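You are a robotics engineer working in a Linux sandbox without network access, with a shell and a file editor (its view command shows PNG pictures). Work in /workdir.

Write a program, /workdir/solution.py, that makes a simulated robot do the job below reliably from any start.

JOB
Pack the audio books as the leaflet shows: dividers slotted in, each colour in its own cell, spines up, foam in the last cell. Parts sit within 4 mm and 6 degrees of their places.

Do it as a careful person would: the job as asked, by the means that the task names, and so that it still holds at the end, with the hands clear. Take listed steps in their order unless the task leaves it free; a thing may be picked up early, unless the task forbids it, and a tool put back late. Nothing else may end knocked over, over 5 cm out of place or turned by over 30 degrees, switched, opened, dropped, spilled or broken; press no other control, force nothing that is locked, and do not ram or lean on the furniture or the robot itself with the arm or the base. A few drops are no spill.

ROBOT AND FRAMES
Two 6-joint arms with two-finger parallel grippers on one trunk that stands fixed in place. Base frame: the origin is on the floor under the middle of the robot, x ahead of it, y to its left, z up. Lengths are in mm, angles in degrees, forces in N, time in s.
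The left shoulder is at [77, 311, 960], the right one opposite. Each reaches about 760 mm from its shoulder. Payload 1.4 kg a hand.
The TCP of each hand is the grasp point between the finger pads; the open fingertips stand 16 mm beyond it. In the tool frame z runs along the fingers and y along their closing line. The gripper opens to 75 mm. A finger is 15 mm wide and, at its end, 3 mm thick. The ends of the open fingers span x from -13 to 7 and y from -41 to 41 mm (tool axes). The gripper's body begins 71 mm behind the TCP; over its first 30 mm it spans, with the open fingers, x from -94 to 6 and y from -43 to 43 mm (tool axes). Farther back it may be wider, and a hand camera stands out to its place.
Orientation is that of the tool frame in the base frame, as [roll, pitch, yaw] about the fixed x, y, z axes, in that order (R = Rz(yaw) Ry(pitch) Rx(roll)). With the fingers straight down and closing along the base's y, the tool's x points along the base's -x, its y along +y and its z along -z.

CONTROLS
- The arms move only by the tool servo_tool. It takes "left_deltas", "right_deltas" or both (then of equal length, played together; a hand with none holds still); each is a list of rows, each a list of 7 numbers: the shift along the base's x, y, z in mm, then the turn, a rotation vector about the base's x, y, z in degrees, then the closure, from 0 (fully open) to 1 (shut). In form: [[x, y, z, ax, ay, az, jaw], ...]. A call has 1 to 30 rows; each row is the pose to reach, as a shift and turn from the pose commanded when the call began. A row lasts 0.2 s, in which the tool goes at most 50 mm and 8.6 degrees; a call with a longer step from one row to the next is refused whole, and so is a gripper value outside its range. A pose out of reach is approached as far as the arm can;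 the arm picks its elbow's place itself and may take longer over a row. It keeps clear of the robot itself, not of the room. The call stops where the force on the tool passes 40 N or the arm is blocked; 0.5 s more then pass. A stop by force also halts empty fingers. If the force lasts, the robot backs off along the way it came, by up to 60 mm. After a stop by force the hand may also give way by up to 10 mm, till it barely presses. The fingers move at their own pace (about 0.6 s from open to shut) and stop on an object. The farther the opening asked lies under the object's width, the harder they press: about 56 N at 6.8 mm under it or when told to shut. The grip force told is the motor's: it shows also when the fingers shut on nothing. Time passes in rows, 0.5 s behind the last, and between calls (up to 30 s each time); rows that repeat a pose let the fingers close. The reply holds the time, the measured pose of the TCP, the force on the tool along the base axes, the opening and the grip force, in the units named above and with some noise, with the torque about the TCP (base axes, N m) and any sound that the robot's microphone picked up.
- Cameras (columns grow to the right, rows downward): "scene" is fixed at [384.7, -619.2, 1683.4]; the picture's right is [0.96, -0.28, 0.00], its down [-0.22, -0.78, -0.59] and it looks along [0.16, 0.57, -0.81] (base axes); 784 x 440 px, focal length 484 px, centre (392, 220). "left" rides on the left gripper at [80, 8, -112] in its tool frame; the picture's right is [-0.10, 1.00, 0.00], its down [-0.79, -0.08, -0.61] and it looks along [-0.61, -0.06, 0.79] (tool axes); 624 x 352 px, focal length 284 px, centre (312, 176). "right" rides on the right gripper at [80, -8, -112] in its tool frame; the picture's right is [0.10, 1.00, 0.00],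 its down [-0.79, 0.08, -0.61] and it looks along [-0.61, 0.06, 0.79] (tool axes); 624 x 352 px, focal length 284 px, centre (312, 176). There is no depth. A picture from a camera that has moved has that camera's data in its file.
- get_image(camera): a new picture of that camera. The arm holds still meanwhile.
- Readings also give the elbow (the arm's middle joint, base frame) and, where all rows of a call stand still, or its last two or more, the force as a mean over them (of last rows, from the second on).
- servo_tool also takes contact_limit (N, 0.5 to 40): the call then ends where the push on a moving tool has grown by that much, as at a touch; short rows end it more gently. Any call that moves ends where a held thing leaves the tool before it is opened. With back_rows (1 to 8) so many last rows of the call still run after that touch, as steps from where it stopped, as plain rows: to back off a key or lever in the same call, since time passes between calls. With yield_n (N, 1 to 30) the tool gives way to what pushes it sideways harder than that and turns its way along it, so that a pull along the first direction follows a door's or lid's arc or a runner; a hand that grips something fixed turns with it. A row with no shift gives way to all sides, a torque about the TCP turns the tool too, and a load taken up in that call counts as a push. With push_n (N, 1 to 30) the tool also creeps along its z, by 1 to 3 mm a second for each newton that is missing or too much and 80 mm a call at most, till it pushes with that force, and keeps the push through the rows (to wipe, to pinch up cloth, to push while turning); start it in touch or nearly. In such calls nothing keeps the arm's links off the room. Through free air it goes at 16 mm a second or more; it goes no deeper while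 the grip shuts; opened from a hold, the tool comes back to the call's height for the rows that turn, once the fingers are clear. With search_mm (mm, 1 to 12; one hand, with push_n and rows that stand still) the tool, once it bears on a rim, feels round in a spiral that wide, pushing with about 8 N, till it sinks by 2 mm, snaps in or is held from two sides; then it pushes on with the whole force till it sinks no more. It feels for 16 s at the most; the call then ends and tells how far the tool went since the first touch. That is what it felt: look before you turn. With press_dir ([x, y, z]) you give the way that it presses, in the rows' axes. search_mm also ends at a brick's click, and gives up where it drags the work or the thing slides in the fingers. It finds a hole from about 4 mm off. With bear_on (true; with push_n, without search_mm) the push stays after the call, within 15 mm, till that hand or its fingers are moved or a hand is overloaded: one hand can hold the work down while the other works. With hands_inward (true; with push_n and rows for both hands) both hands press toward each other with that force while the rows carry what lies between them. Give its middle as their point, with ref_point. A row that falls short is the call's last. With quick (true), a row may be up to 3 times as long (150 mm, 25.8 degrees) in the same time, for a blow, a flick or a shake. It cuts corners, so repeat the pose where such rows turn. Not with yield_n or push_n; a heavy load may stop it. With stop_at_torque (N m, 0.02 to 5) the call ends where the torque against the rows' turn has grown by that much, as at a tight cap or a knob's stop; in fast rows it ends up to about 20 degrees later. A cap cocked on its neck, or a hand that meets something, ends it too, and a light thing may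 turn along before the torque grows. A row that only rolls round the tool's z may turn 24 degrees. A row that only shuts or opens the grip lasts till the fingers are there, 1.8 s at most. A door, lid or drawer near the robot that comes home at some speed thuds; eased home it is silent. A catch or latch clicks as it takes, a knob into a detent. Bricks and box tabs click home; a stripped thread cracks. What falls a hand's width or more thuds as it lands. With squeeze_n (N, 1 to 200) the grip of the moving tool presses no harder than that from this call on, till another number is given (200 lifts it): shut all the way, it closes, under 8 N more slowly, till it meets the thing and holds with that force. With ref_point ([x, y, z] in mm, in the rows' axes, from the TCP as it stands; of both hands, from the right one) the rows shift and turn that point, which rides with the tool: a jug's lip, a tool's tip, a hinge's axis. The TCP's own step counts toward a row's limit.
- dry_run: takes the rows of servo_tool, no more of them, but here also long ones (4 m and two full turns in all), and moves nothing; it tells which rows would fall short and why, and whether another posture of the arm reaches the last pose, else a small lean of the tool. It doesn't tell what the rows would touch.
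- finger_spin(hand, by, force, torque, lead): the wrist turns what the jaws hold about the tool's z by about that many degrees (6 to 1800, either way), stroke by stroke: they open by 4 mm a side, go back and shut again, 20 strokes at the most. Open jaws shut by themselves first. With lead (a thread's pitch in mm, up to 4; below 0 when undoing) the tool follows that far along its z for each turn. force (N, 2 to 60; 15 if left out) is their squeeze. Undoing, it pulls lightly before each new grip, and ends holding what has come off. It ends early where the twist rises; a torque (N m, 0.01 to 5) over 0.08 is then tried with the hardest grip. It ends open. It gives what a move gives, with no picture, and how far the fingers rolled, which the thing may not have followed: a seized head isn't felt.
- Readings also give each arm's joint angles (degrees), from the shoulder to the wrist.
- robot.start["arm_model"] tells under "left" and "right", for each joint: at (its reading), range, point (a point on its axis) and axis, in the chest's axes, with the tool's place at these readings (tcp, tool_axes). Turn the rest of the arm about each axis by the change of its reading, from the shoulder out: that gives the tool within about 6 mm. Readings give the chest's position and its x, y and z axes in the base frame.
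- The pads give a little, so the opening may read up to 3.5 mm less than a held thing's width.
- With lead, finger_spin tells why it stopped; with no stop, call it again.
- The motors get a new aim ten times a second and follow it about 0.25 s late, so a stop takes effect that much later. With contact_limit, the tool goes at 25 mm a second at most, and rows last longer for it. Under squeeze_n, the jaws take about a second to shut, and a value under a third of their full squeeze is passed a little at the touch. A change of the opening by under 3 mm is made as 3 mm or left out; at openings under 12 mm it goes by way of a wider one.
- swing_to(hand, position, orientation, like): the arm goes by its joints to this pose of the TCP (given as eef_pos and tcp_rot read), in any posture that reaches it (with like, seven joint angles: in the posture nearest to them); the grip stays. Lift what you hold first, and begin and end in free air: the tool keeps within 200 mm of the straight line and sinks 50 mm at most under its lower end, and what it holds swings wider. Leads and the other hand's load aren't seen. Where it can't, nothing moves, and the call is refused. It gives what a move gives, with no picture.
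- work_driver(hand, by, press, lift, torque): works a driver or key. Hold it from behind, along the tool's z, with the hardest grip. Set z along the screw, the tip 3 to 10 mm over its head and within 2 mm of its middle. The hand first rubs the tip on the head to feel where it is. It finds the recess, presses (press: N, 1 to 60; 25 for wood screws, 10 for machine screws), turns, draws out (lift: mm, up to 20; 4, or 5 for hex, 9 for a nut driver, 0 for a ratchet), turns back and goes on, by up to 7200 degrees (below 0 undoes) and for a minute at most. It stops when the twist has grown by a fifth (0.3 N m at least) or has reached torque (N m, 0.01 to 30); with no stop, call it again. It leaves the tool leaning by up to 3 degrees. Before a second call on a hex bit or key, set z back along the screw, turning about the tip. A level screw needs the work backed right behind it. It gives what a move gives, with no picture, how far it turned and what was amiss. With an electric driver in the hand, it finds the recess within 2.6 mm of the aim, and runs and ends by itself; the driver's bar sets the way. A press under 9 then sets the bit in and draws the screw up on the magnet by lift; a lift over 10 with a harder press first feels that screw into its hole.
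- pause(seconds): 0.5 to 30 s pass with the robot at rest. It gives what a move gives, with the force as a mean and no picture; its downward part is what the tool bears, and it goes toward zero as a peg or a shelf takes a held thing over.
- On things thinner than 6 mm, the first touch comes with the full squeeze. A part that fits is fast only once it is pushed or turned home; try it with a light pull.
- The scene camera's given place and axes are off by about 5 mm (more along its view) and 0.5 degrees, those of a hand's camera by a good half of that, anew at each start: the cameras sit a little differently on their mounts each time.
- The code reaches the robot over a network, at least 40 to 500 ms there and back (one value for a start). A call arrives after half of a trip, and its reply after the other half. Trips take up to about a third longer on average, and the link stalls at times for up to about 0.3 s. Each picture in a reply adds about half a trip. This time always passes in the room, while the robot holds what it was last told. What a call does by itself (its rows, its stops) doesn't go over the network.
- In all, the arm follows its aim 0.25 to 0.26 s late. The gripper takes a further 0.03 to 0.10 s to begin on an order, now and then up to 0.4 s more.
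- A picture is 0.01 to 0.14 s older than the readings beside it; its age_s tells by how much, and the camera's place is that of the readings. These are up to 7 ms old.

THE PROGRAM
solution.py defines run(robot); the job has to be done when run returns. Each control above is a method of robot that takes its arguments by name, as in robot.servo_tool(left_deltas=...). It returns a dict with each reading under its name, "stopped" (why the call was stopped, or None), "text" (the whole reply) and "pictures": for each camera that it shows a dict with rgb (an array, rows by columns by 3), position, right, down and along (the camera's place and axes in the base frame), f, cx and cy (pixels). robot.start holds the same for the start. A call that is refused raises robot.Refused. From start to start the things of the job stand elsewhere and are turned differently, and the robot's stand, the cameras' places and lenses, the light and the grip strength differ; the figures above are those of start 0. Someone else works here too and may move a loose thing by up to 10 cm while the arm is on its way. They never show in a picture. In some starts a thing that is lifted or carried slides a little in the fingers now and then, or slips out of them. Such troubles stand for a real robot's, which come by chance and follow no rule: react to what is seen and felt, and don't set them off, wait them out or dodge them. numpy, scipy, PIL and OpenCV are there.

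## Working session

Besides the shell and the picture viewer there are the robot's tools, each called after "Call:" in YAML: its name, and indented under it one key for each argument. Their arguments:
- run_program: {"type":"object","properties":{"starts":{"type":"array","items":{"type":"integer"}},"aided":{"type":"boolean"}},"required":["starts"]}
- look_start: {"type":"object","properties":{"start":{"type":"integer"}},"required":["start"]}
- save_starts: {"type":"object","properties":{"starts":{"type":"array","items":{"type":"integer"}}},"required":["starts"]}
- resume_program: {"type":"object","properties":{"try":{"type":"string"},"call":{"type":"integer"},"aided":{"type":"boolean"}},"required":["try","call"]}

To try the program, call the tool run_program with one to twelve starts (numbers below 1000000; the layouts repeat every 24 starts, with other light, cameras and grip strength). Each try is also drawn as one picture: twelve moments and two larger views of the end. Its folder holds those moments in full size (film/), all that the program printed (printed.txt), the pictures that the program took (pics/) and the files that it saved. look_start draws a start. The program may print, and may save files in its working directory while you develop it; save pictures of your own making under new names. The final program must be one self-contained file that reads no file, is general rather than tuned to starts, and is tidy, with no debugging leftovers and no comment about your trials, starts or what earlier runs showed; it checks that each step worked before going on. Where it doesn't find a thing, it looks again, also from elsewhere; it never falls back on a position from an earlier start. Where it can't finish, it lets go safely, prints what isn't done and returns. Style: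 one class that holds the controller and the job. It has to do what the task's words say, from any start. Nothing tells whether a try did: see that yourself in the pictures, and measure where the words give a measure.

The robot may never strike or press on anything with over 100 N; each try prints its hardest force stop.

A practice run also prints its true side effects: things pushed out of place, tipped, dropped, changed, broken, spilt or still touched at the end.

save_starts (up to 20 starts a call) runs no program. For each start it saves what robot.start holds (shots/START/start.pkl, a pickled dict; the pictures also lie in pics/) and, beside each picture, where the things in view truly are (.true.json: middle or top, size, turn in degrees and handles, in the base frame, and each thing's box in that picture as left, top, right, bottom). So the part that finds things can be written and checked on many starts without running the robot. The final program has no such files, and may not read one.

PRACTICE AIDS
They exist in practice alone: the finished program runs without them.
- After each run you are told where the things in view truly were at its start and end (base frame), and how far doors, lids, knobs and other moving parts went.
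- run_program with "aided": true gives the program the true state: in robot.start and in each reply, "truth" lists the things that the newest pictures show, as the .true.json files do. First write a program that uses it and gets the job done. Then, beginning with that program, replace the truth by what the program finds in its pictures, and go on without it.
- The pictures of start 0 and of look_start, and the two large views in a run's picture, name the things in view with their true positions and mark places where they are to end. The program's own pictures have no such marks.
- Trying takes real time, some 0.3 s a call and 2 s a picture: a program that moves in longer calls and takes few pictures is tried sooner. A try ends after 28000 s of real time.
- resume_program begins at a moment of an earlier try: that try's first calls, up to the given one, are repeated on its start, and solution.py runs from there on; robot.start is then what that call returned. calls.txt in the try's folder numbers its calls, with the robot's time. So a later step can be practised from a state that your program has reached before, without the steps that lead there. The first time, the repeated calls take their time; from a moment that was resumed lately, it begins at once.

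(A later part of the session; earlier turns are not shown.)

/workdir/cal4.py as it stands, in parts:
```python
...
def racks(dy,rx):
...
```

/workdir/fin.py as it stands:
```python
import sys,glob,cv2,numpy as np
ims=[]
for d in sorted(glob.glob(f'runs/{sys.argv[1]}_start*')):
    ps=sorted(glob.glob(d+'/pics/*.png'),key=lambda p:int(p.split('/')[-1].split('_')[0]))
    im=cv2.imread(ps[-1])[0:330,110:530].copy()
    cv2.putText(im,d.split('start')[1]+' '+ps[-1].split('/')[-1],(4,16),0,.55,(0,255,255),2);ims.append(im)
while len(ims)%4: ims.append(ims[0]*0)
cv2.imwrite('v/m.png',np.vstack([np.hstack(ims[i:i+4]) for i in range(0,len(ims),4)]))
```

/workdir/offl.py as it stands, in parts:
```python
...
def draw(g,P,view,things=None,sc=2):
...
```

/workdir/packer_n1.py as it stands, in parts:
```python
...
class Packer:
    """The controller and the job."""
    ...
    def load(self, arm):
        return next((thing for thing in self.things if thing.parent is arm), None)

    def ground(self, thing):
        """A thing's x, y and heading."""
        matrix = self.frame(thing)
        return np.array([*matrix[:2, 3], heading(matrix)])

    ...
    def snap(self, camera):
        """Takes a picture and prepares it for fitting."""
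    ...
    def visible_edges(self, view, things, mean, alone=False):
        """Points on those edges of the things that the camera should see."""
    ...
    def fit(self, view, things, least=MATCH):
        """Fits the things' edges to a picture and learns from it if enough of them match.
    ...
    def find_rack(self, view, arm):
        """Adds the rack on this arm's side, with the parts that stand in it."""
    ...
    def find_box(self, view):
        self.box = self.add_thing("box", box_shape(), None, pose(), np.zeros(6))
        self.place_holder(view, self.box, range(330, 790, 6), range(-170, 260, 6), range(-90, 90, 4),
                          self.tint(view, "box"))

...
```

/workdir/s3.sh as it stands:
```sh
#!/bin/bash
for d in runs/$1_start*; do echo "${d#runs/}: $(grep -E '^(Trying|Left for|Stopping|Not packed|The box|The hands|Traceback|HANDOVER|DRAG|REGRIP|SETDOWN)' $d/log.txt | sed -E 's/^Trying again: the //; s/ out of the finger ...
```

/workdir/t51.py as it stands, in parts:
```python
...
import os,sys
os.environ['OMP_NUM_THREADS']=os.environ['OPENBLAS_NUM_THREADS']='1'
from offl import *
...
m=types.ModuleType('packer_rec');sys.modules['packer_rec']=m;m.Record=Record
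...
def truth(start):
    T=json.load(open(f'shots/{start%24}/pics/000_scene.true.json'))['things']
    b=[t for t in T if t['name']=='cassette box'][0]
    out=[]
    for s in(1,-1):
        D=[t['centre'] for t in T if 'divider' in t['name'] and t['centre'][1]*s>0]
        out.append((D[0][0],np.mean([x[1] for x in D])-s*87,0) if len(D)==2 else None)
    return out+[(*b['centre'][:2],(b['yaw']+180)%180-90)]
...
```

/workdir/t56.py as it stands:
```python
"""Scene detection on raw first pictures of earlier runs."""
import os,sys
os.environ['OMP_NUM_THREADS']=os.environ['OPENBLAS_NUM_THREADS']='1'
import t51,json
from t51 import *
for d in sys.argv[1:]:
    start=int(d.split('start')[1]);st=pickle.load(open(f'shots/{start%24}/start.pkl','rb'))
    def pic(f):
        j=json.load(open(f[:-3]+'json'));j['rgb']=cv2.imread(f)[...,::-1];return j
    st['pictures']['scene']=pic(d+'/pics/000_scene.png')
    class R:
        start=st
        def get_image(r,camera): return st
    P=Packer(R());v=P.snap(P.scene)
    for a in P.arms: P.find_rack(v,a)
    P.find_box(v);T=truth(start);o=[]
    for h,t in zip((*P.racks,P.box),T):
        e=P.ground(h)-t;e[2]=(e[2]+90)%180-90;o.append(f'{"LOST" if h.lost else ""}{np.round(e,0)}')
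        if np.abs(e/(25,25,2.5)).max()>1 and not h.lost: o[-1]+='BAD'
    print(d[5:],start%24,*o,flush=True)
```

Call:
run_program:
  starts: [518,520,523,517,516,519,521,522,524,525,526,527]

```text
start 518: the program ran to its end; ended at 1223 s after 542 calls; force stops 0; side effects: none; picture: runs/049_start518/film.png
truly, at the start (base frame, mm): cassette box middle [618.0, 27.0, 768.0], turned 28.0 degrees; comb divider middle [445.0, 392.0, 770.0], turned 0.0 degrees; cross divider middle [445.0, 432.0, 770.0], turned 0.0 degrees; cross divider middle [445.0, -332.0, 770.0], turned 0.0 degrees; cross divider middle [445.0, -372.0, 770.0], turned 0.0 degrees; boxed cassette middle [379.0, -205.0, 781.0], turned -90.0 degrees; boxed cassette middle [511.0, 345.0, 781.0], turned -90.0 degrees; boxed cassette middle [511.0, -285.0, 781.0], turned -90.0 degrees; boxed cassette middle [511.0, 305.0, 781.0], turned -90.0 degrees; boxed cassette middle [379.0, -245.0, 781.0], turned -90.0 degrees; boxed cassette middle [379.0, 345.0, 781.0], turned -90.0 degrees; boxed cassette middle [379.0, -285.0, 781.0], turned -90.0 degrees; boxed cassette middle [511.0, 265.0, 781.0], turned -90.0 degrees; boxed cassette middle [379.0, 305.0, 781.0], turned -90.0 degrees; boxed cassette middle [511.0, -205.0, 781.0], turned -90.0 degrees; boxed cassette middle [379.0, -165.0, 781.0], turned -90.0 degrees
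truly, at the end (base frame, mm): cassette box middle [408.0, 2.0, 768.0], turned 90.0 degrees; comb divider middle [407.0, 2.0, 773.0], turned -90.0 degrees; cross divider middle [407.0, -38.0, 773.0], turned 0.0 degrees; boxed cassette middle [350.0, -68.0, 784.0], turned -90.0 degrees; boxed cassette middle [350.0, -48.0, 784.0], turned -90.0 degrees; boxed cassette middle [350.0, -27.0, 784.0], turned -91.0 degrees; boxed cassette middle [350.0, -7.0, 784.0], turned -90.0 degrees; boxed cassette middle [349.0, 14.0, 784.0], turned -90.0 degrees; boxed cassette middle [350.0, 34.0, 784.0], turned -91.0 degrees; boxed cassette middle [349.0, 55.0, 784.0], turned -90.0 degrees; boxed cassette middle [349.0, 73.0, 784.0], turned -90.0 degrees; boxed cassette middle [463.0, -49.0, 784.0], turned -90.0 degrees; boxed cassette middle [466.0, -68.0, 784.0], turned -91.0 degrees; boxed cassette middle [465.0, -8.0, 784.0], turned -90.0 degrees; boxed cassette middle [467.0, -26.0, 784.0], turned -90.0 degrees; boxed cassette middle [466.0, 33.0, 784.0], turned -90.0 degrees

start 520: the program ran to its end; ended at 1109 s after 575 calls; force stops 0; side effects: none; picture: runs/049_start520/film.png
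truly, at the start (base frame, mm): cassette box middle [616.0, 43.0, 768.0], turned -87.0 degrees; comb divider middle [495.0, 442.0, 770.0], turned 0.0 degrees; cross divider middle [495.0, 482.0, 770.0], turned 0.0 degrees; cross divider middle [495.0, -282.0, 770.0], turned 0.0 degrees; cross divider middle [495.0, -322.0, 770.0], turned 0.0 degrees; boxed cassette middle [429.0, -155.0, 781.0], turned -90.0 degrees; boxed cassette middle [561.0, 395.0, 781.0], turned -90.0 degrees; boxed cassette middle [561.0, -235.0, 781.0], turned -90.0 degrees; boxed cassette middle [561.0, 355.0, 781.0], turned -90.0 degrees; boxed cassette middle [429.0, -195.0, 781.0], turned -90.0 degrees; boxed cassette middle [429.0, 395.0, 781.0], turned -90.0 degrees; boxed cassette middle [429.0, -235.0, 781.0], turned -90.0 degrees; boxed cassette middle [561.0, 315.0, 781.0], turned -90.0 degrees; boxed cassette middle [429.0, 355.0, 781.0], turned -90.0 degrees; boxed cassette middle [561.0, -155.0, 781.0], turned -90.0 degrees; boxed cassette middle [429.0, -115.0, 781.0], turned -90.0 degrees
truly, at the end (base frame, mm): cassette box middle [454.0, 21.0, 768.0], turned -89.0 degrees; comb divider middle [455.0, 21.0, 773.0], turned -90.0 degrees; cross divider middle [455.0, 20.0, 773.0], turned 1.0 degrees; cross divider middle [456.0, -21.0, 773.0], turned 1.0 degrees; boxed cassette middle [512.0, 92.0, 784.0], turned -89.0 degrees; boxed cassette middle [512.0, 74.0, 784.0], turned -89.0 degrees; boxed cassette middle [511.0, 51.0, 784.0], turned -89.0 degrees; boxed cassette middle [512.0, 32.0, 784.0], turned -90.0 degrees; boxed cassette middle [513.0, 10.0, 784.0], turned -89.0 degrees; boxed cassette middle [514.0, -10.0, 784.0], turned -89.0 degrees; boxed cassette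 middle [512.0, -31.0, 784.0], turned -89.0 degrees; boxed cassette middle [514.0, -49.0, 784.0], turned -89.0 degrees; boxed cassette middle [397.0, 72.0, 784.0], turned -90.0 degrees; boxed cassette middle [395.0, 90.0, 784.0], turned -89.0 degrees; boxed cassette middle [397.0, 30.0, 784.0], turned -89.0 degrees; boxed cassette middle [395.0, 49.0, 784.0], turned -90.0 degrees

start 523: the program ran to its end; ended at 1103 s after 570 calls; force stops 0; side effects: none; picture: runs/049_start523/film.png
truly, at the start (base frame, mm): cassette box middle [598.0, 53.0, 768.0], turned 79.0 degrees; comb divider middle [445.0, 442.0, 770.0], turned 0.0 degrees; cross divider middle [445.0, 482.0, 770.0], turned 0.0 degrees; cross divider middle [445.0, -282.0, 770.0], turned 0.0 degrees; cross divider middle [445.0, -322.0, 770.0], turned 0.0 degrees; boxed cassette middle [379.0, -155.0, 781.0], turned -90.0 degrees; boxed cassette middle [511.0, 395.0, 781.0], turned -90.0 degrees; boxed cassette middle [511.0, -235.0, 781.0], turned -90.0 degrees; boxed cassette middle [511.0, 355.0, 781.0], turned -90.0 degrees; boxed cassette middle [379.0, -195.0, 781.0], turned -90.0 degrees; boxed cassette middle [379.0, 395.0, 781.0], turned -90.0 degrees; boxed cassette middle [379.0, -235.0, 781.0], turned -90.0 degrees; boxed cassette middle [511.0, 315.0, 781.0], turned -90.0 degrees; boxed cassette middle [379.0, 355.0, 781.0], turned -90.0 degrees; boxed cassette middle [511.0, -155.0, 781.0], turned -90.0 degrees; boxed cassette middle [379.0, -115.0, 781.0], turned -90.0 degrees
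truly, at the end (base frame, mm): cassette box middle [418.0, 21.0, 768.0], turned 90.0 degrees; comb divider middle [417.0, 21.0, 773.0], turned -90.0 degrees; cross divider middle [417.0, 63.0, 773.0], turned 0.0 degrees; cross divider middle [417.0, -19.0, 773.0], turned 0.0 degrees; boxed cassette middle [360.0, -48.0, 784.0], turned -90.0 degrees; boxed cassette middle [359.0, -30.0, 784.0], turned -90.0 degrees; boxed cassette middle [360.0, -9.0, 784.0], turned -90.0 degrees; boxed cassette middle [359.0, 11.0, 784.0], turned -90.0 degrees; boxed cassette middle [359.0, 32.0, 784.0], turned -90.0 degrees; boxed cassette middle [360.0, 53.0, 784.0], turned -90.0 degrees; boxed cassette middle [360.0, 74.0, 784.0], turned -90.0 degrees; boxed cassette middle [360.0, 92.0, 784.0], turned -90.0 degrees; boxed cassette middle [475.0, -29.0, 784.0], turned -90.0 degrees; boxed cassette middle [475.0, -48.0, 784.0], turned -90.0 degrees; boxed cassette middle [477.0, 12.0, 784.0], turned -90.0 degrees; boxed cassette middle [476.0, -5.0, 784.0], turned -90.0 degrees

start 517: the program ran to its end; ended at 1012 s after 541 calls; force stops 0; side effects: none; picture: runs/049_start517/film.png
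truly, at the start (base frame, mm): cassette box middle [621.0, 90.0, 768.0], turned 93.0 degrees; comb divider middle [495.0, 442.0, 770.0], turned 0.0 degrees; cross divider middle [495.0, 482.0, 770.0], turned 0.0 degrees; cross divider middle [495.0, -282.0, 770.0], turned 0.0 degrees; cross divider middle [495.0, -322.0, 770.0], turned 0.0 degrees; boxed cassette middle [429.0, -155.0, 781.0], turned -90.0 degrees; boxed cassette middle [561.0, 395.0, 781.0], turned -90.0 degrees; boxed cassette middle [561.0, -235.0, 781.0], turned -90.0 degrees; boxed cassette middle [561.0, 355.0, 781.0], turned -90.0 degrees; boxed cassette middle [429.0, -195.0, 781.0], turned -90.0 degrees; boxed cassette middle [429.0, 395.0, 781.0], turned -90.0 degrees; boxed cassette middle [429.0, -235.0, 781.0], turned -90.0 degrees; boxed cassette middle [561.0, 315.0, 781.0], turned -90.0 degrees; boxed cassette middle [429.0, 355.0, 781.0], turned -90.0 degrees; boxed cassette middle [561.0, -155.0, 781.0], turned -90.0 degrees; boxed cassette middle [429.0, -115.0, 781.0], turned -90.0 degrees
truly, at the end (base frame, mm): cassette box middle [450.0, 25.0, 768.0], turned 91.0 degrees; comb divider middle [448.0, 24.0, 773.0], turned -89.0 degrees; cross divider middle [449.0, 25.0, 773.0], turned 1.0 degrees; cross divider middle [450.0, -16.0, 773.0], turned 1.0 degrees; boxed cassette middle [393.0, -47.0, 784.0], turned -89.0 degrees; boxed cassette middle [391.0, -28.0, 784.0], turned -90.0 degrees; boxed cassette middle [392.0, -6.0, 784.0], turned -89.0 degrees; boxed cassette middle [391.0, 12.0, 784.0], turned -90.0 degrees; boxed cassette middle [392.0, 36.0, 784.0], turned -89.0 degrees; boxed cassette middle [390.0, 53.0, 784.0], turned -89.0 degrees; boxed cassette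 middle [390.0, 74.0, 784.0], turned -89.0 degrees; boxed cassette middle [390.0, 91.0, 784.0], turned -89.0 degrees; boxed cassette middle [507.0, -25.0, 784.0], turned -89.0 degrees; boxed cassette middle [506.0, -45.0, 784.0], turned -89.0 degrees; boxed cassette middle [506.0, 16.0, 784.0], turned -89.0 degrees; boxed cassette middle [506.0, -4.0, 784.0], turned -89.0 degrees

start 516: the program ran to its end; ended at 1061 s after 531 calls; force stops 0; side effects: none; picture: runs/049_start516/film.png
truly, at the start (base frame, mm): cassette box middle [582.0, 74.0, 768.0], turned -94.0 degrees; comb divider middle [395.0, 442.0, 770.0], turned 0.0 degrees; cross divider middle [395.0, 482.0, 770.0], turned 0.0 degrees; cross divider middle [395.0, -282.0, 770.0], turned 0.0 degrees; cross divider middle [395.0, -322.0, 770.0], turned 0.0 degrees; boxed cassette middle [329.0, -155.0, 781.0], turned -90.0 degrees; boxed cassette middle [461.0, 395.0, 781.0], turned -90.0 degrees; boxed cassette middle [461.0, -235.0, 781.0], turned -90.0 degrees; boxed cassette middle [461.0, 355.0, 781.0], turned -90.0 degrees; boxed cassette middle [329.0, -195.0, 781.0], turned -90.0 degrees; boxed cassette middle [329.0, 395.0, 781.0], turned -90.0 degrees; boxed cassette middle [329.0, -235.0, 781.0], turned -90.0 degrees; boxed cassette middle [461.0, 315.0, 781.0], turned -90.0 degrees; boxed cassette middle [329.0, 355.0, 781.0], turned -90.0 degrees; boxed cassette middle [461.0, -155.0, 781.0], turned -90.0 degrees; boxed cassette middle [329.0, -115.0, 781.0], turned -90.0 degrees
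truly, at the end (base frame, mm): cassette box middle [409.0, 20.0, 768.0], turned -88.0 degrees; comb divider middle [410.0, 20.0, 773.0], turned -88.0 degrees; cross divider middle [409.0, 20.0, 773.0], turned 1.0 degrees; cross divider middle [411.0, -21.0, 773.0], turned 2.0 degrees; boxed cassette middle [466.0, 92.0, 784.0], turned -89.0 degrees; boxed cassette middle [466.0, 73.0, 784.0], turned -89.0 degrees; boxed cassette middle [465.0, 51.0, 784.0], turned -88.0 degrees; boxed cassette middle [467.0, 31.0, 784.0], turned -89.0 degrees; boxed cassette middle [468.0, 10.0, 784.0], turned -89.0 degrees; boxed cassette middle [469.0, -10.0, 784.0], turned -88.0 degrees; boxed cassette middle [469.0, -31.0, 784.0], turned -88.0 degrees; boxed cassette middle [469.0, -49.0, 784.0], turned -88.0 degrees; boxed cassette middle [352.0, 70.0, 784.0], turned -89.0 degrees; boxed cassette middle [348.0, 89.0, 784.0], turned -89.0 degrees; boxed cassette middle [351.0, 28.0, 784.0], turned -89.0 degrees; boxed cassette middle [352.0, 48.0, 784.0], turned -89.0 degrees

start 519: the program ran to its end; ended at 1241 s after 589 calls; force stops 0; side effects: none; picture: runs/049_start519/film.png
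truly, at the start (base frame, mm): cassette box middle [619.0, 56.0, 768.0], turned -81.0 degrees; comb divider middle [495.0, 442.0, 770.0], turned 0.0 degrees; cross divider middle [495.0, 482.0, 770.0], turned 0.0 degrees; cross divider middle [495.0, -282.0, 770.0], turned 0.0 degrees; cross divider middle [495.0, -322.0, 770.0], turned 0.0 degrees; boxed cassette middle [429.0, -155.0, 781.0], turned -90.0 degrees; boxed cassette middle [561.0, 395.0, 781.0], turned -90.0 degrees; boxed cassette middle [561.0, -235.0, 781.0], turned -90.0 degrees; boxed cassette middle [561.0, 355.0, 781.0], turned -90.0 degrees; boxed cassette middle [429.0, -195.0, 781.0], turned -90.0 degrees; boxed cassette middle [429.0, 395.0, 781.0], turned -90.0 degrees; boxed cassette middle [429.0, -235.0, 781.0], turned -90.0 degrees; boxed cassette middle [561.0, 315.0, 781.0], turned -90.0 degrees; boxed cassette middle [429.0, 355.0, 781.0], turned -90.0 degrees; boxed cassette middle [561.0, -155.0, 781.0], turned -90.0 degrees; boxed cassette middle [429.0, -115.0, 781.0], turned -90.0 degrees
truly, at the end (base frame, mm): cassette box middle [457.0, 21.0, 768.0], turned -90.0 degrees; comb divider middle [457.0, 21.0, 773.0], turned -90.0 degrees; cross divider middle [458.0, 20.0, 773.0], turned 0.0 degrees; cross divider middle [458.0, -20.0, 773.0], turned 0.0 degrees; boxed cassette middle [515.0, 91.0, 784.0], turned -90.0 degrees; boxed cassette middle [517.0, 73.0, 784.0], turned -90.0 degrees; boxed cassette middle [516.0, 51.0, 784.0], turned -90.0 degrees; boxed cassette middle [516.0, 30.0, 784.0], turned -90.0 degrees; boxed cassette middle [514.0, 9.0, 784.0], turned -90.0 degrees; boxed cassette middle [516.0, -10.0, 784.0], turned -90.0 degrees; boxed cassette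 middle [514.0, -33.0, 784.0], turned -90.0 degrees; boxed cassette middle [516.0, -50.0, 784.0], turned -90.0 degrees; boxed cassette middle [401.0, 72.0, 784.0], turned -91.0 degrees; boxed cassette middle [399.0, 91.0, 784.0], turned -91.0 degrees; boxed cassette middle [399.0, 31.0, 784.0], turned -90.0 degrees; boxed cassette middle [400.0, 51.0, 784.0], turned -90.0 degrees

start 521: the program ran to its end; ended at 1000 s after 540 calls; force stops 0; side effects: none; picture: runs/049_start521/film.png
truly, at the start (base frame, mm): cassette box middle [630.0, 28.0, 768.0], turned 167.0 degrees; comb divider middle [495.0, 392.0, 770.0], turned 0.0 degrees; cross divider middle [495.0, 432.0, 770.0], turned 0.0 degrees; cross divider middle [495.0, -332.0, 770.0], turned 0.0 degrees; cross divider middle [495.0, -372.0, 770.0], turned 0.0 degrees; boxed cassette middle [429.0, -205.0, 781.0], turned -90.0 degrees; boxed cassette middle [561.0, 345.0, 781.0], turned -90.0 degrees; boxed cassette middle [561.0, -285.0, 781.0], turned -90.0 degrees; boxed cassette middle [561.0, 305.0, 781.0], turned -90.0 degrees; boxed cassette middle [429.0, -245.0, 781.0], turned -90.0 degrees; boxed cassette middle [429.0, 345.0, 781.0], turned -90.0 degrees; boxed cassette middle [429.0, -285.0, 781.0], turned -90.0 degrees; boxed cassette middle [561.0, 265.0, 781.0], turned -90.0 degrees; boxed cassette middle [429.0, 305.0, 781.0], turned -90.0 degrees; boxed cassette middle [561.0, -205.0, 781.0], turned -90.0 degrees; boxed cassette middle [429.0, -165.0, 781.0], turned -90.0 degrees
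truly, at the end (base frame, mm): cassette box middle [453.0, -1.0, 768.0], turned 90.0 degrees; comb divider middle [452.0, 0.0, 773.0], turned -90.0 degrees; cross divider middle [452.0, 0.0, 773.0], turned 0.0 degrees; cross divider middle [452.0, -42.0, 773.0], turned 0.0 degrees; boxed cassette middle [395.0, -72.0, 784.0], turned -90.0 degrees; boxed cassette middle [393.0, -52.0, 784.0], turned -90.0 degrees; boxed cassette middle [394.0, -31.0, 784.0], turned -89.0 degrees; boxed cassette middle [394.0, -10.0, 784.0], turned -90.0 degrees; boxed cassette middle [395.0, 10.0, 784.0], turned -90.0 degrees; boxed cassette middle [395.0, 31.0, 784.0], turned -90.0 degrees; boxed cassette middle [394.0, 51.0, 784.0], turned -90.0 degrees; boxed cassette middle [394.0, 69.0, 784.0], turned -90.0 degrees; boxed cassette middle [508.0, -52.0, 784.0], turned -90.0 degrees; boxed cassette middle [508.0, -72.0, 784.0], turned -90.0 degrees; boxed cassette middle [509.0, -10.0, 784.0], turned -90.0 degrees; boxed cassette middle [509.0, -31.0, 784.0], turned -90.0 degrees

start 522: the program ran to its end; ended at 1151 s after 557 calls; force stops 0; side effects: none; picture: runs/049_start522/film.png
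truly, at the start (base frame, mm): cassette box middle [599.0, 6.0, 768.0], turned -100.0 degrees; comb divider middle [445.0, 392.0, 770.0], turned 0.0 degrees; cross divider middle [445.0, 432.0, 770.0], turned 0.0 degrees; cross divider middle [445.0, -332.0, 770.0], turned 0.0 degrees; cross divider middle [445.0, -372.0, 770.0], turned 0.0 degrees; boxed cassette middle [379.0, -205.0, 781.0], turned -90.0 degrees; boxed cassette middle [511.0, 345.0, 781.0], turned -90.0 degrees; boxed cassette middle [511.0, -285.0, 781.0], turned -90.0 degrees; boxed cassette middle [511.0, 305.0, 781.0], turned -90.0 degrees; boxed cassette middle [379.0, -245.0, 781.0], turned -90.0 degrees; boxed cassette middle [379.0, 345.0, 781.0], turned -90.0 degrees; boxed cassette middle [379.0, -285.0, 781.0], turned -90.0 degrees; boxed cassette middle [511.0, 265.0, 781.0], turned -90.0 degrees; boxed cassette middle [379.0, 305.0, 781.0], turned -90.0 degrees; boxed cassette middle [511.0, -205.0, 781.0], turned -90.0 degrees; boxed cassette middle [379.0, -165.0, 781.0], turned -90.0 degrees
truly, at the end (base frame, mm): cassette box middle [413.0, 6.0, 768.0], turned -90.0 degrees; comb divider middle [415.0, 6.0, 773.0], turned -90.0 degrees; cross divider middle [414.0, 5.0, 773.0], turned 0.0 degrees; cross divider middle [413.0, -36.0, 773.0], turned 0.0 degrees; boxed cassette middle [471.0, 76.0, 784.0], turned -90.0 degrees; boxed cassette middle [473.0, 56.0, 784.0], turned -90.0 degrees; boxed cassette middle [471.0, 33.0, 784.0], turned -91.0 degrees; boxed cassette middle [473.0, 16.0, 784.0], turned -91.0 degrees; boxed cassette middle [473.0, -6.0, 784.0], turned -90.0 degrees; boxed cassette middle [472.0, -26.0, 784.0], turned -90.0 degrees; boxed cassette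 middle [472.0, -48.0, 784.0], turned -90.0 degrees; boxed cassette middle [472.0, -65.0, 784.0], turned -90.0 degrees; boxed cassette middle [355.0, 57.0, 784.0], turned -91.0 degrees; boxed cassette middle [356.0, 75.0, 784.0], turned -91.0 degrees; boxed cassette middle [357.0, 15.0, 784.0], turned -90.0 degrees; boxed cassette middle [357.0, 35.0, 784.0], turned -90.0 degrees

start 524: the program ran to its end; ended at 1214 s after 591 calls; force stops 0; side effects: none; picture: runs/049_start524/film.png
truly, at the start (base frame, mm): cassette box middle [611.0, 53.0, 768.0], turned -90.0 degrees; comb divider middle [495.0, 442.0, 770.0], turned 0.0 degrees; cross divider middle [495.0, 482.0, 770.0], turned 0.0 degrees; cross divider middle [495.0, -282.0, 770.0], turned 0.0 degrees; cross divider middle [495.0, -322.0, 770.0], turned 0.0 degrees; boxed cassette middle [429.0, -155.0, 781.0], turned -90.0 degrees; boxed cassette middle [561.0, 395.0, 781.0], turned -90.0 degrees; boxed cassette middle [561.0, -235.0, 781.0], turned -90.0 degrees; boxed cassette middle [561.0, 355.0, 781.0], turned -90.0 degrees; boxed cassette middle [429.0, -195.0, 781.0], turned -90.0 degrees; boxed cassette middle [429.0, 395.0, 781.0], turned -90.0 degrees; boxed cassette middle [429.0, -235.0, 781.0], turned -90.0 degrees; boxed cassette middle [561.0, 315.0, 781.0], turned -90.0 degrees; boxed cassette middle [429.0, 355.0, 781.0], turned -90.0 degrees; boxed cassette middle [561.0, -155.0, 781.0], turned -90.0 degrees; boxed cassette middle [429.0, -115.0, 781.0], turned -90.0 degrees
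truly, at the end (base frame, mm): cassette box middle [452.0, 20.0, 768.0], turned -90.0 degrees; comb divider middle [454.0, 20.0, 773.0], turned -90.0 degrees; cross divider middle [452.0, 19.0, 773.0], turned 0.0 degrees; cross divider middle [453.0, -22.0, 773.0], turned 0.0 degrees; boxed cassette middle [510.0, 90.0, 784.0], turned -90.0 degrees; boxed cassette middle [511.0, 71.0, 784.0], turned -90.0 degrees; boxed cassette middle [511.0, 49.0, 784.0], turned -90.0 degrees; boxed cassette middle [511.0, 30.0, 784.0], turned -90.0 degrees; boxed cassette middle [511.0, 7.0, 784.0], turned -90.0 degrees; boxed cassette middle [510.0, -11.0, 784.0], turned -90.0 degrees; boxed cassette middle [510.0, -32.0, 784.0], turned -90.0 degrees; boxed cassette middle [511.0, -51.0, 784.0], turned -90.0 degrees; boxed cassette middle [396.0, 71.0, 784.0], turned -91.0 degrees; boxed cassette middle [396.0, 89.0, 784.0], turned -92.0 degrees; boxed cassette middle [394.0, 29.0, 784.0], turned -90.0 degrees; boxed cassette middle [395.0, 50.0, 784.0], turned -90.0 degrees

start 525: the program ran to its end; ended at 1265 s after 594 calls; force stops 0; side effects: none; picture: runs/049_start525/film.png
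truly, at the start (base frame, mm): cassette box middle [608.0, 68.0, 768.0], turned -168.0 degrees; comb divider middle [495.0, 442.0, 770.0], turned 0.0 degrees; cross divider middle [495.0, 482.0, 770.0], turned 0.0 degrees; cross divider middle [495.0, -282.0, 770.0], turned 0.0 degrees; cross divider middle [495.0, -322.0, 770.0], turned 0.0 degrees; boxed cassette middle [429.0, -155.0, 781.0], turned -90.0 degrees; boxed cassette middle [561.0, 395.0, 781.0], turned -90.0 degrees; boxed cassette middle [561.0, -235.0, 781.0], turned -90.0 degrees; boxed cassette middle [561.0, 355.0, 781.0], turned -90.0 degrees; boxed cassette middle [429.0, -195.0, 781.0], turned -90.0 degrees; boxed cassette middle [429.0, 395.0, 781.0], turned -90.0 degrees; boxed cassette middle [429.0, -235.0, 781.0], turned -90.0 degrees; boxed cassette middle [561.0, 315.0, 781.0], turned -90.0 degrees; boxed cassette middle [429.0, 355.0, 781.0], turned -90.0 degrees; boxed cassette middle [561.0, -155.0, 781.0], turned -90.0 degrees; boxed cassette middle [429.0, -115.0, 781.0], turned -90.0 degrees
truly, at the end (base frame, mm): cassette box middle [450.0, 23.0, 768.0], turned -89.0 degrees; comb divider middle [451.0, 22.0, 773.0], turned -89.0 degrees; cross divider middle [450.0, 22.0, 773.0], turned 1.0 degrees; cross divider middle [451.0, -19.0, 773.0], turned 1.0 degrees; boxed cassette middle [505.0, 94.0, 784.0], turned -89.0 degrees; boxed cassette middle [507.0, 76.0, 784.0], turned -89.0 degrees; boxed cassette middle [508.0, 54.0, 784.0], turned -89.0 degrees; boxed cassette middle [508.0, 34.0, 784.0], turned -89.0 degrees; boxed cassette middle [508.0, 12.0, 784.0], turned -89.0 degrees; boxed cassette middle [510.0, -7.0, 784.0], turned -89.0 degrees; boxed cassette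 middle [510.0, -28.0, 784.0], turned -89.0 degrees; boxed cassette middle [511.0, -46.0, 784.0], turned -89.0 degrees; boxed cassette middle [392.0, 74.0, 784.0], turned -89.0 degrees; boxed cassette middle [391.0, 92.0, 784.0], turned -89.0 degrees; boxed cassette middle [393.0, 31.0, 784.0], turned -89.0 degrees; boxed cassette middle [391.0, 53.0, 784.0], turned -89.0 degrees

start 526: the program ran to its end; ended at 1132 s after 581 calls; force stops 0; side effects: none; picture: runs/049_start526/film.png
truly, at the start (base frame, mm): cassette box middle [601.0, 18.0, 768.0], turned -109.0 degrees; comb divider middle [495.0, 392.0, 770.0], turned 0.0 degrees; cross divider middle [495.0, 432.0, 770.0], turned 0.0 degrees; cross divider middle [495.0, -332.0, 770.0], turned 0.0 degrees; cross divider middle [495.0, -372.0, 770.0], turned 0.0 degrees; boxed cassette middle [429.0, -205.0, 781.0], turned -90.0 degrees; boxed cassette middle [561.0, 345.0, 781.0], turned -90.0 degrees; boxed cassette middle [561.0, -285.0, 781.0], turned -90.0 degrees; boxed cassette middle [561.0, 305.0, 781.0], turned -90.0 degrees; boxed cassette middle [429.0, -245.0, 781.0], turned -90.0 degrees; boxed cassette middle [429.0, 345.0, 781.0], turned -90.0 degrees; boxed cassette middle [429.0, -285.0, 781.0], turned -90.0 degrees; boxed cassette middle [561.0, 265.0, 781.0], turned -90.0 degrees; boxed cassette middle [429.0, 305.0, 781.0], turned -90.0 degrees; boxed cassette middle [561.0, -205.0, 781.0], turned -90.0 degrees; boxed cassette middle [429.0, -165.0, 781.0], turned -90.0 degrees
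truly, at the end (base frame, mm): cassette box middle [455.0, 5.0, 768.0], turned -91.0 degrees; comb divider middle [456.0, 6.0, 773.0], turned -91.0 degrees; cross divider middle [456.0, 4.0, 773.0], turned -1.0 degrees; cross divider middle [455.0, -36.0, 773.0], turned -1.0 degrees; boxed cassette middle [514.0, 75.0, 784.0], turned -91.0 degrees; boxed cassette middle [515.0, 56.0, 784.0], turned -91.0 degrees; boxed cassette middle [514.0, 34.0, 784.0], turned -91.0 degrees; boxed cassette middle [514.0, 14.0, 784.0], turned -91.0 degrees; boxed cassette middle [512.0, -8.0, 784.0], turned -91.0 degrees; boxed cassette middle [514.0, -27.0, 784.0], turned -91.0 degrees; boxed cassette middle [513.0, -49.0, 784.0], turned -91.0 degrees; boxed cassette middle [510.0, -66.0, 784.0], turned -91.0 degrees; boxed cassette middle [397.0, 57.0, 784.0], turned -91.0 degrees; boxed cassette middle [399.0, 77.0, 784.0], turned -91.0 degrees; boxed cassette middle [399.0, 16.0, 784.0], turned -91.0 degrees; boxed cassette middle [397.0, 36.0, 784.0], turned -91.0 degrees

start 527: the program ran to its end; ended at 1241 s after 572 calls; force stops 0; side effects: none; picture: runs/049_start527/film.png
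truly, at the start (base frame, mm): cassette box middle [671.0, 73.0, 768.0], turned -77.0 degrees; comb divider middle [495.0, 442.0, 770.0], turned 0.0 degrees; cross divider middle [495.0, 482.0, 770.0], turned 0.0 degrees; cross divider middle [495.0, -282.0, 770.0], turned 0.0 degrees; cross divider middle [495.0, -322.0, 770.0], turned 0.0 degrees; boxed cassette middle [429.0, -155.0, 781.0], turned -90.0 degrees; boxed cassette middle [561.0, 395.0, 781.0], turned -90.0 degrees; boxed cassette middle [561.0, -235.0, 781.0], turned -90.0 degrees; boxed cassette middle [561.0, 355.0, 781.0], turned -90.0 degrees; boxed cassette middle [429.0, -195.0, 781.0], turned -90.0 degrees; boxed cassette middle [429.0, 395.0, 781.0], turned -90.0 degrees; boxed cassette middle [429.0, -235.0, 781.0], turned -90.0 degrees; boxed cassette middle [561.0, 315.0, 781.0], turned -90.0 degrees; boxed cassette middle [429.0, 355.0, 781.0], turned -90.0 degrees; boxed cassette middle [561.0, -155.0, 781.0], turned -90.0 degrees; boxed cassette middle [429.0, -115.0, 781.0], turned -90.0 degrees
truly, at the end (base frame, mm): cassette box middle [454.0, 24.0, 768.0], turned -88.0 degrees; comb divider middle [455.0, 24.0, 773.0], turned -88.0 degrees; cross divider middle [455.0, 23.0, 773.0], turned 2.0 degrees; cross divider middle [456.0, -18.0, 773.0], turned 2.0 degrees; boxed cassette middle [509.0, 97.0, 784.0], turned -87.0 degrees; boxed cassette middle [511.0, 78.0, 784.0], turned -88.0 degrees; boxed cassette middle [511.0, 56.0, 784.0], turned -88.0 degrees; boxed cassette middle [513.0, 36.0, 784.0], turned -88.0 degrees; boxed cassette middle [512.0, 15.0, 784.0], turned -88.0 degrees; boxed cassette middle [514.0, -5.0, 784.0], turned -88.0 degrees; boxed cassette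 middle [514.0, -26.0, 784.0], turned -88.0 degrees; boxed cassette middle [516.0, -45.0, 784.0], turned -88.0 degrees; boxed cassette middle [396.0, 72.0, 784.0], turned -88.0 degrees; boxed cassette middle [393.0, 92.0, 784.0], turned -88.0 degrees; boxed cassette middle [397.0, 31.0, 784.0], turned -88.0 degrees; boxed cassette middle [395.0, 51.0, 784.0], turned -88.0 degrees
```

```bash
cd /workdir; ./s3.sh 049; ls -d runs/048* 2>/dev/null; python3 fin.py 049; ls -d runs/0[0-4]*_start* | while read d; do [ -f $d/pics/000_scene.json ] && [ ! -f $d/fit001.pkl ] && echo $d; done | awk -F'start' '!s[$2]++' > rawruns.txt; wc -l rawruns.txt;  ls -d runs/0[0-4]*_start* | while read d; do [ -f $d/pics/000_scene.json ] && echo $d; done | awk -F'start' '!s[$2]++' > rawruns.txt; wc -l rawruns.txt; (PK=packer_n1.py nice xargs -a rawruns.txt -P2 -n 30 python3 t56.py > raw.txt 2>&1 &)
```

```text
049_start516: OK;
049_start517: OK;
049_start518: OK;
049_start519: foam isn't where it was;foam caught on the rim;OK;
049_start520: OK;
049_start521: OK;
049_start522: green slipped;OK;
049_start523: comb divider slipped;orange has slid between the fingers;SETDOWN orange;OK;
049_start524: SETDOWN foam;OK;
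049_start525: blue slipped;SETDOWN foam;OK;
049_start526: yellow slipped;OK;
049_start527: SETDOWN foam;OK;
16 rawruns.txt
106 rawruns.txt
```

View /workdir/v/m.png

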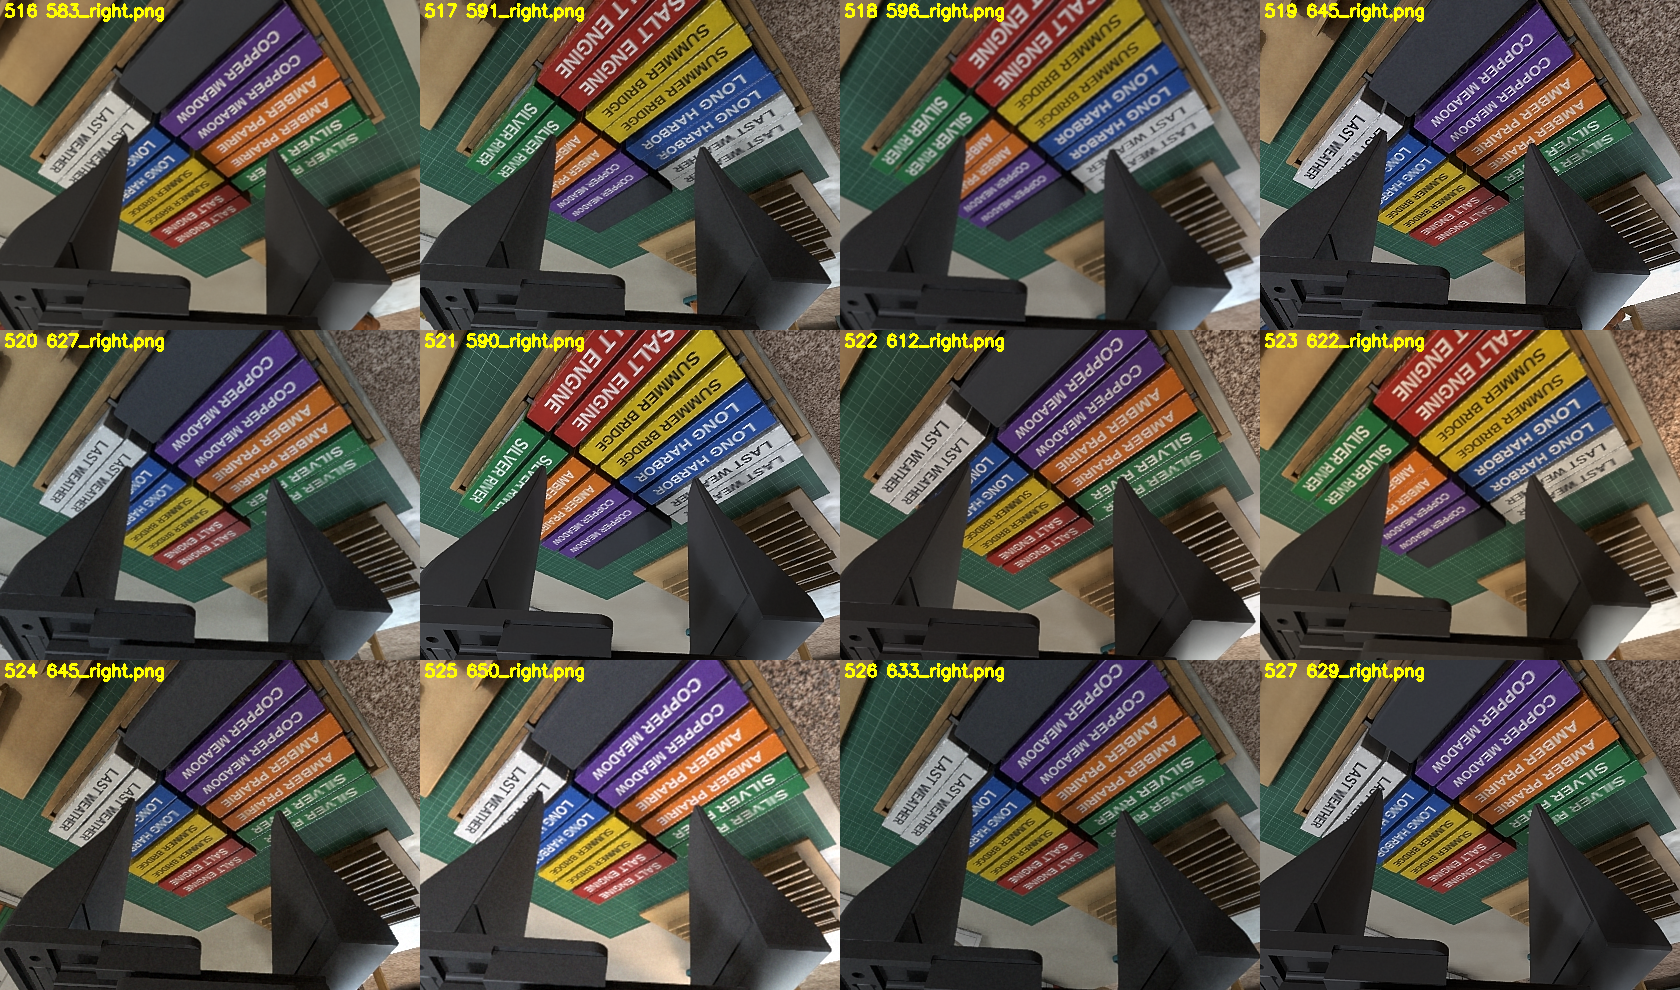

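```bash
cd /workdir && grep -nE "foam|SURVEY" runs/049_start519/log.txt | cut -c1-170 | head -40; sleep 200; wc -l raw.txt; grep -E "BAD|LOST|Error" raw.txt
```

```text
22:      fit 19 view 1 scene foamx1 m=0.64 z=0.8
29:      fit 26 view 3 left foamx1 m=0.45 z=1.1
36:      fit 33 view 4 left foamx1 m=0.51 z=0.8
43:      fit 40 view 5 left foamx1 m=0.26 z=2.2
50:      fit 47 view 6 left foamx1 m=0.11 z=1.7
57:      fit 54 view 7 right foamx1 m=0.51 z=3.9
64:      fit 61 view 8 right foamx1 m=nan 
71:      fit 68 view 9 right foamx1 m=0.49 z=1.3
78:      fit 75 view 10 right foamx1 m=0.54 z=1.6
79:SURVEY box [611.5  64.5  10.5] foam [620.1 238.4 -37. ] 0.54 pur pur whi gre yel blu red com cro ora red gre blu ora whi yel cro cro foa
794:GRIP foam left at=[-20.    0.   67.5] tilt=24 lean=0 roll=0 open=53 serves=True cost=26 #529
796:Trying again: the foam isn't where it was
800:SEARCH 1 foam [620.8 239.2 747.7]
801:      fit 497 view 213 left foamx1 m=0.70 z=1.2
802:      fit 498 view 214 left foamx1 m=0.46 z=0.7
803:      fit 499 view 215 left foamx1 m=0.34 z=0.6
804:FOUND True 1422 foam [622.2 251.7 744.8   7.5   2.4 -32.3] m=0.34
805:GRIP foam left at=[-20.    0.   67.5] tilt=24 lean=0 roll=0 open=53 serves=True cost=28 #540
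818:      fit 504 view 218 left foamx1 m=0.30 z=0.5
819:      fit 505 view 218 left foamx1 m=0.38 z=0.9
820:      fit 506 view 217 right foamx1 m=0.25 z=1.0
821:      fit 507 view 217 right foamx1 m=0.64 z=2.2
831:      fit 511 view 220 left foamx1 m=0.29 z=0.4
832:      fit 512 view 220 left foamx1 m=0.31 z=0.3
833:      fit 513 view 219 right foamx1 m=0.29 z=0.9
834:      fit 514 view 219 right foamx1 m=0.57 z=1.4
836:Trying again: the foam caught on the rim
840:      fit 517 view 222 left foamx1 m=0.29 z=1.1
841:      fit 518 view 222 left foamx1 m=0.35 z=1.4
842:      fit 519 view 221 right foamx1 m=0.37 z=1.0
843:      fit 520 view 221 right foamx1 m=0.58 z=1.3
852:      fit 523 view 224 left foamx1 m=0.31 z=1.2
853:      fit 524 view 224 left foamx1 m=0.35 z=0.5
854:      fit 525 view 223 right foamx1 m=0.50 z=2.4
859:      fit 528 view 226 left foamx1 m=0.26 z=2.0
860:      fit 529 view 226 left foamx1 m=0.54 z=1.3
861:      fit 530 view 225 right foamx1 m=0.54 z=2.6
866:      fit 533 view 228 left foamx1 m=0.43 z=0.2
867:      fit 534 view 227 right foamx1 m=0.58 z=0.8
871:      fit 537 view 229 right foamx1 m=0.74 z=0.5
68 raw.txt
042_start432 0 [14.  6.  0.] [ 52. -86.  12.]BAD [15.  7.  0.]
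038_start343 7 [ 2. -4.  0.] [-190. -184.   -3.]BAD [ 4. -4.  0.]
042_start438 6 [ -4. -13.   0.] LOST[ 221. -173.    0.] [ -3. -13.   0.]
038_start359 23 [-203.   42.    1.]BAD [ 4. 59. -0.]BAD [ 5. 20.  0.]
042_start440 8 LOST[117. -43.   4.] [-0.  5.  0.] [0. 7. 0.]
043_start447 15 [2. 1. 0.] [115.  -0.  -1.]BAD [2. 2. 0.]
039_start403 19 [4. 9. 0.] [-122. -243.   -3.]BAD [ 5. 10.  1.]
043_start451 19 [ 8.  0. -1.] [ 4. -4. -1.] [-241.  146.   73.]BAD
040_start421 13 [-8.  8.  0.] [-5.  7.  0.] [-124. -280.    1.]BAD
040_start423 15 [-6. -0. -0.] [  93. -103.    3.]BAD [-6.  0.  0.]
040_start424 16 [ 5. -6.  1.] LOST[117. -39.  -4.] [ 9. -6.  1.]
040_start426 18 [  2. -10.  -0.] [ -1. -12.  -0.] [143. -31.   2.]BAD
040_start427 19 [-12.  -4.  -1.] [  70. -182.   -0.]BAD [-16.  -7.  -0.]
044_start459 3 [  89. -170.    1.]BAD [16.  1.  0.] [19.  6. -1.]
044_start460 4 [ 11. -11.  -1.] LOST[ 135. -243.    4.] [-250.  206.   77.]BAD
044_start461 5 [-179. -168.    3.]BAD [-8. 17. -0.] [-6. 20.  0.]
```

```bash
cd /workdir && sleep 100; wc -l raw.txt; grep -E "BAD|LOST" raw.txt | cut -d' ' -f1 > rawbad.txt; wc -l rawbad.txt; cat > t57.py <<'E'
import os,sys
os.environ['OMP_NUM_THREADS']=os.environ['OPENBLAS_NUM_THREADS']='1'
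import t51,json
from t51 import *
ims=[]
for d in sys.argv[1:]:
    d='runs/'+d
    start=int(d.split('start')[1]);st=pickle.load(open(f'shots/{start%24}/start.pkl','rb'))
    def pic(f):
        j=json.load(open(f[:-3]+'json'));j['rgb']=cv2.imread(f)[...,::-1];return j
    st['pictures']['scene']=pic(d+'/pics/000_scene.png')
    class R:
        start=st
        def get_image(r,camera): return st
    P=Packer(R());v=P.snap(P.scene);T=truth(start);out={}
    def fit2(view,things,*a,**k):
        r=Packer.fit(P,view,things,*a,**k);t=T[P.racks.index(things[0]) if things[0] in P.racks else 2]
        e=P.ground(things[0])-t;e[2]=(e[2]+90)%180-90
        out.setdefault(things[0].name,[]).append(f"{'*' if np.abs(e/(25,25,2.5)).max()<1 else ''}{r:.2f}x{P.visible_edges(view,things,P.mean).weight.sum():.0f}");return r
    P.fit=fit2
    for a in P.arms: P.find_rack(v,a)
    P.find_box(v)
    print(d[5:],*(f'{k}: '+' '.join(x) for k,x in out.items()),sep='\n   ')
    ims.append(draw(g,P,v,P.things))
ims=[cv2.resize(i,(520,292),interpolation=cv2.INTER_AREA) for i in ims]
while len(ims)%3: ims.append(ims[0]*0)
cv2.imwrite('v/m.png',np.vstack([np.hstack(ims[i:i+3]) for i in range(0,len(ims),3)]))
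E
python3 t57.py 042_start432 038_start343 038_start359 043_start447 039_start403 043_start451 040_start421 040_start423 040_start426 040_start427 044_start459 044_start461
```

```text
101 raw.txt
26 rawbad.txt
042_start432
   left rack: *0.56x101 *0.56x101 *0.56x101 *0.57x101 *0.56x101 *0.57x101
   right rack: 0.29x66 0.32x67 0.27x83 0.24x89 0.25x98 0.27x86
   box: *0.70x35 0.19x61 0.18x47 *0.68x35 *0.69x35 0.19x48
038_start343
   left rack: *0.60x181 *0.60x183 0.53x184 *0.60x183 *0.60x180 0.44x187
   right rack: 0.25x121 0.36x122 0.27x113 0.27x126 0.33x112 0.36x118
   box: *0.76x70 *0.76x70 *0.76x70 *0.76x70 *0.76x70 *0.76x70
038_start359
   left rack: 0.13x141 0.15x75 0.24x122 0.30x100 0.32x92 0.33x93
   right rack: 0.51x93 0.50x93 0.51x93 0.51x93 0.51x93 0.43x114
   box: *0.52x74 *0.52x74 *0.52x74 *0.52x74 *0.52x74 *0.52x74
043_start447
   left rack: *0.66x148 *0.67x147 *0.66x148 *0.67x148 *0.67x148 *0.68x147
   right rack: 0.37x89 0.30x100 0.35x91 0.34x94 0.35x90 0.34x83
   box: *0.68x61 *0.67x61 *0.68x61 *0.68x61 *0.68x61 0.26x73
039_start403
   left rack: *0.75x160 *0.75x160 *0.75x160 *0.74x160 *0.75x160 *0.75x160
   right rack: 0.29x59 0.29x60 0.36x57 0.30x60 0.27x61 0.29x55
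   box: *0.73x50 *0.73x50 0.27x64 *0.72x50 *0.73x50 0.54x39
043_start451
   left rack: *0.59x105 *0.59x105 *0.59x106 0.36x113 *0.59x105 *0.59x105
   right rack: 0.24x149 0.25x128 0.22x158 0.22x125 0.46x76 *0.59x61
   box: 0.27x41 0.33x50 0.26x42 0.24x40 0.45x27 0.23x39
040_start421
   left rack: *0.66x190 *0.68x197 *0.67x189 *0.69x198 *0.66x190 *0.66x189
   right rack: *0.74x146 *0.75x146 *0.75x146 *0.74x146 *0.74x146 *0.74x146
   box: 0.39x35 0.32x47 0.27x55 0.29x48 0.36x47 0.32x55
040_start423
   left rack: *0.64x144 *0.64x144 *0.64x144 *0.64x144 *0.64x144 *0.64x144
   right rack: 0.21x99 0.32x73 0.34x82 0.28x88 0.36x70 0.36x66
   box: *0.59x65 *0.59x65 *0.59x65 *0.59x65 *0.59x65 0.28x64
040_start426
   left rack: *0.70x182 *0.72x176 *0.72x179 *0.71x181 *0.71x179 *0.72x179
   right rack: *0.68x63 0.39x129 *0.69x64 0.45x97 0.51x86 *0.69x63
   box: 0.27x52 0.30x55 0.30x55 0.27x64 0.32x60 0.26x63
040_start427
   left rack: *0.67x149 *0.72x146 *0.72x145 *0.71x145 *0.70x146 *0.70x146
   right rack: 0.31x96 0.29x79 0.34x105 0.33x102 0.34x102 0.34x101
   box: *0.71x59 *0.71x59 *0.71x59 *0.71x59 *0.71x59 *0.71x59
044_start459
   left rack: 0.33x151 0.33x150 0.32x153 0.31x151 0.31x138 0.35x150
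   right rack: *0.67x139 *0.67x139 *0.67x139 *0.67x139 *0.67x139 *0.67x139
   box: *0.46x54 *0.47x53 0.44x51 0.29x61 0.29x58 *0.47x54
044_start461
   left rack: 0.28x92 0.26x147 0.27x135 0.29x139 0.23x109 0.37x120
   right rack: *0.62x171 *0.66x167 *0.66x167 *0.66x167 *0.65x167 *0.62x170
   box: *0.63x66 *0.63x66 *0.63x66 *0.63x66 *0.63x66 *0.63x66
```

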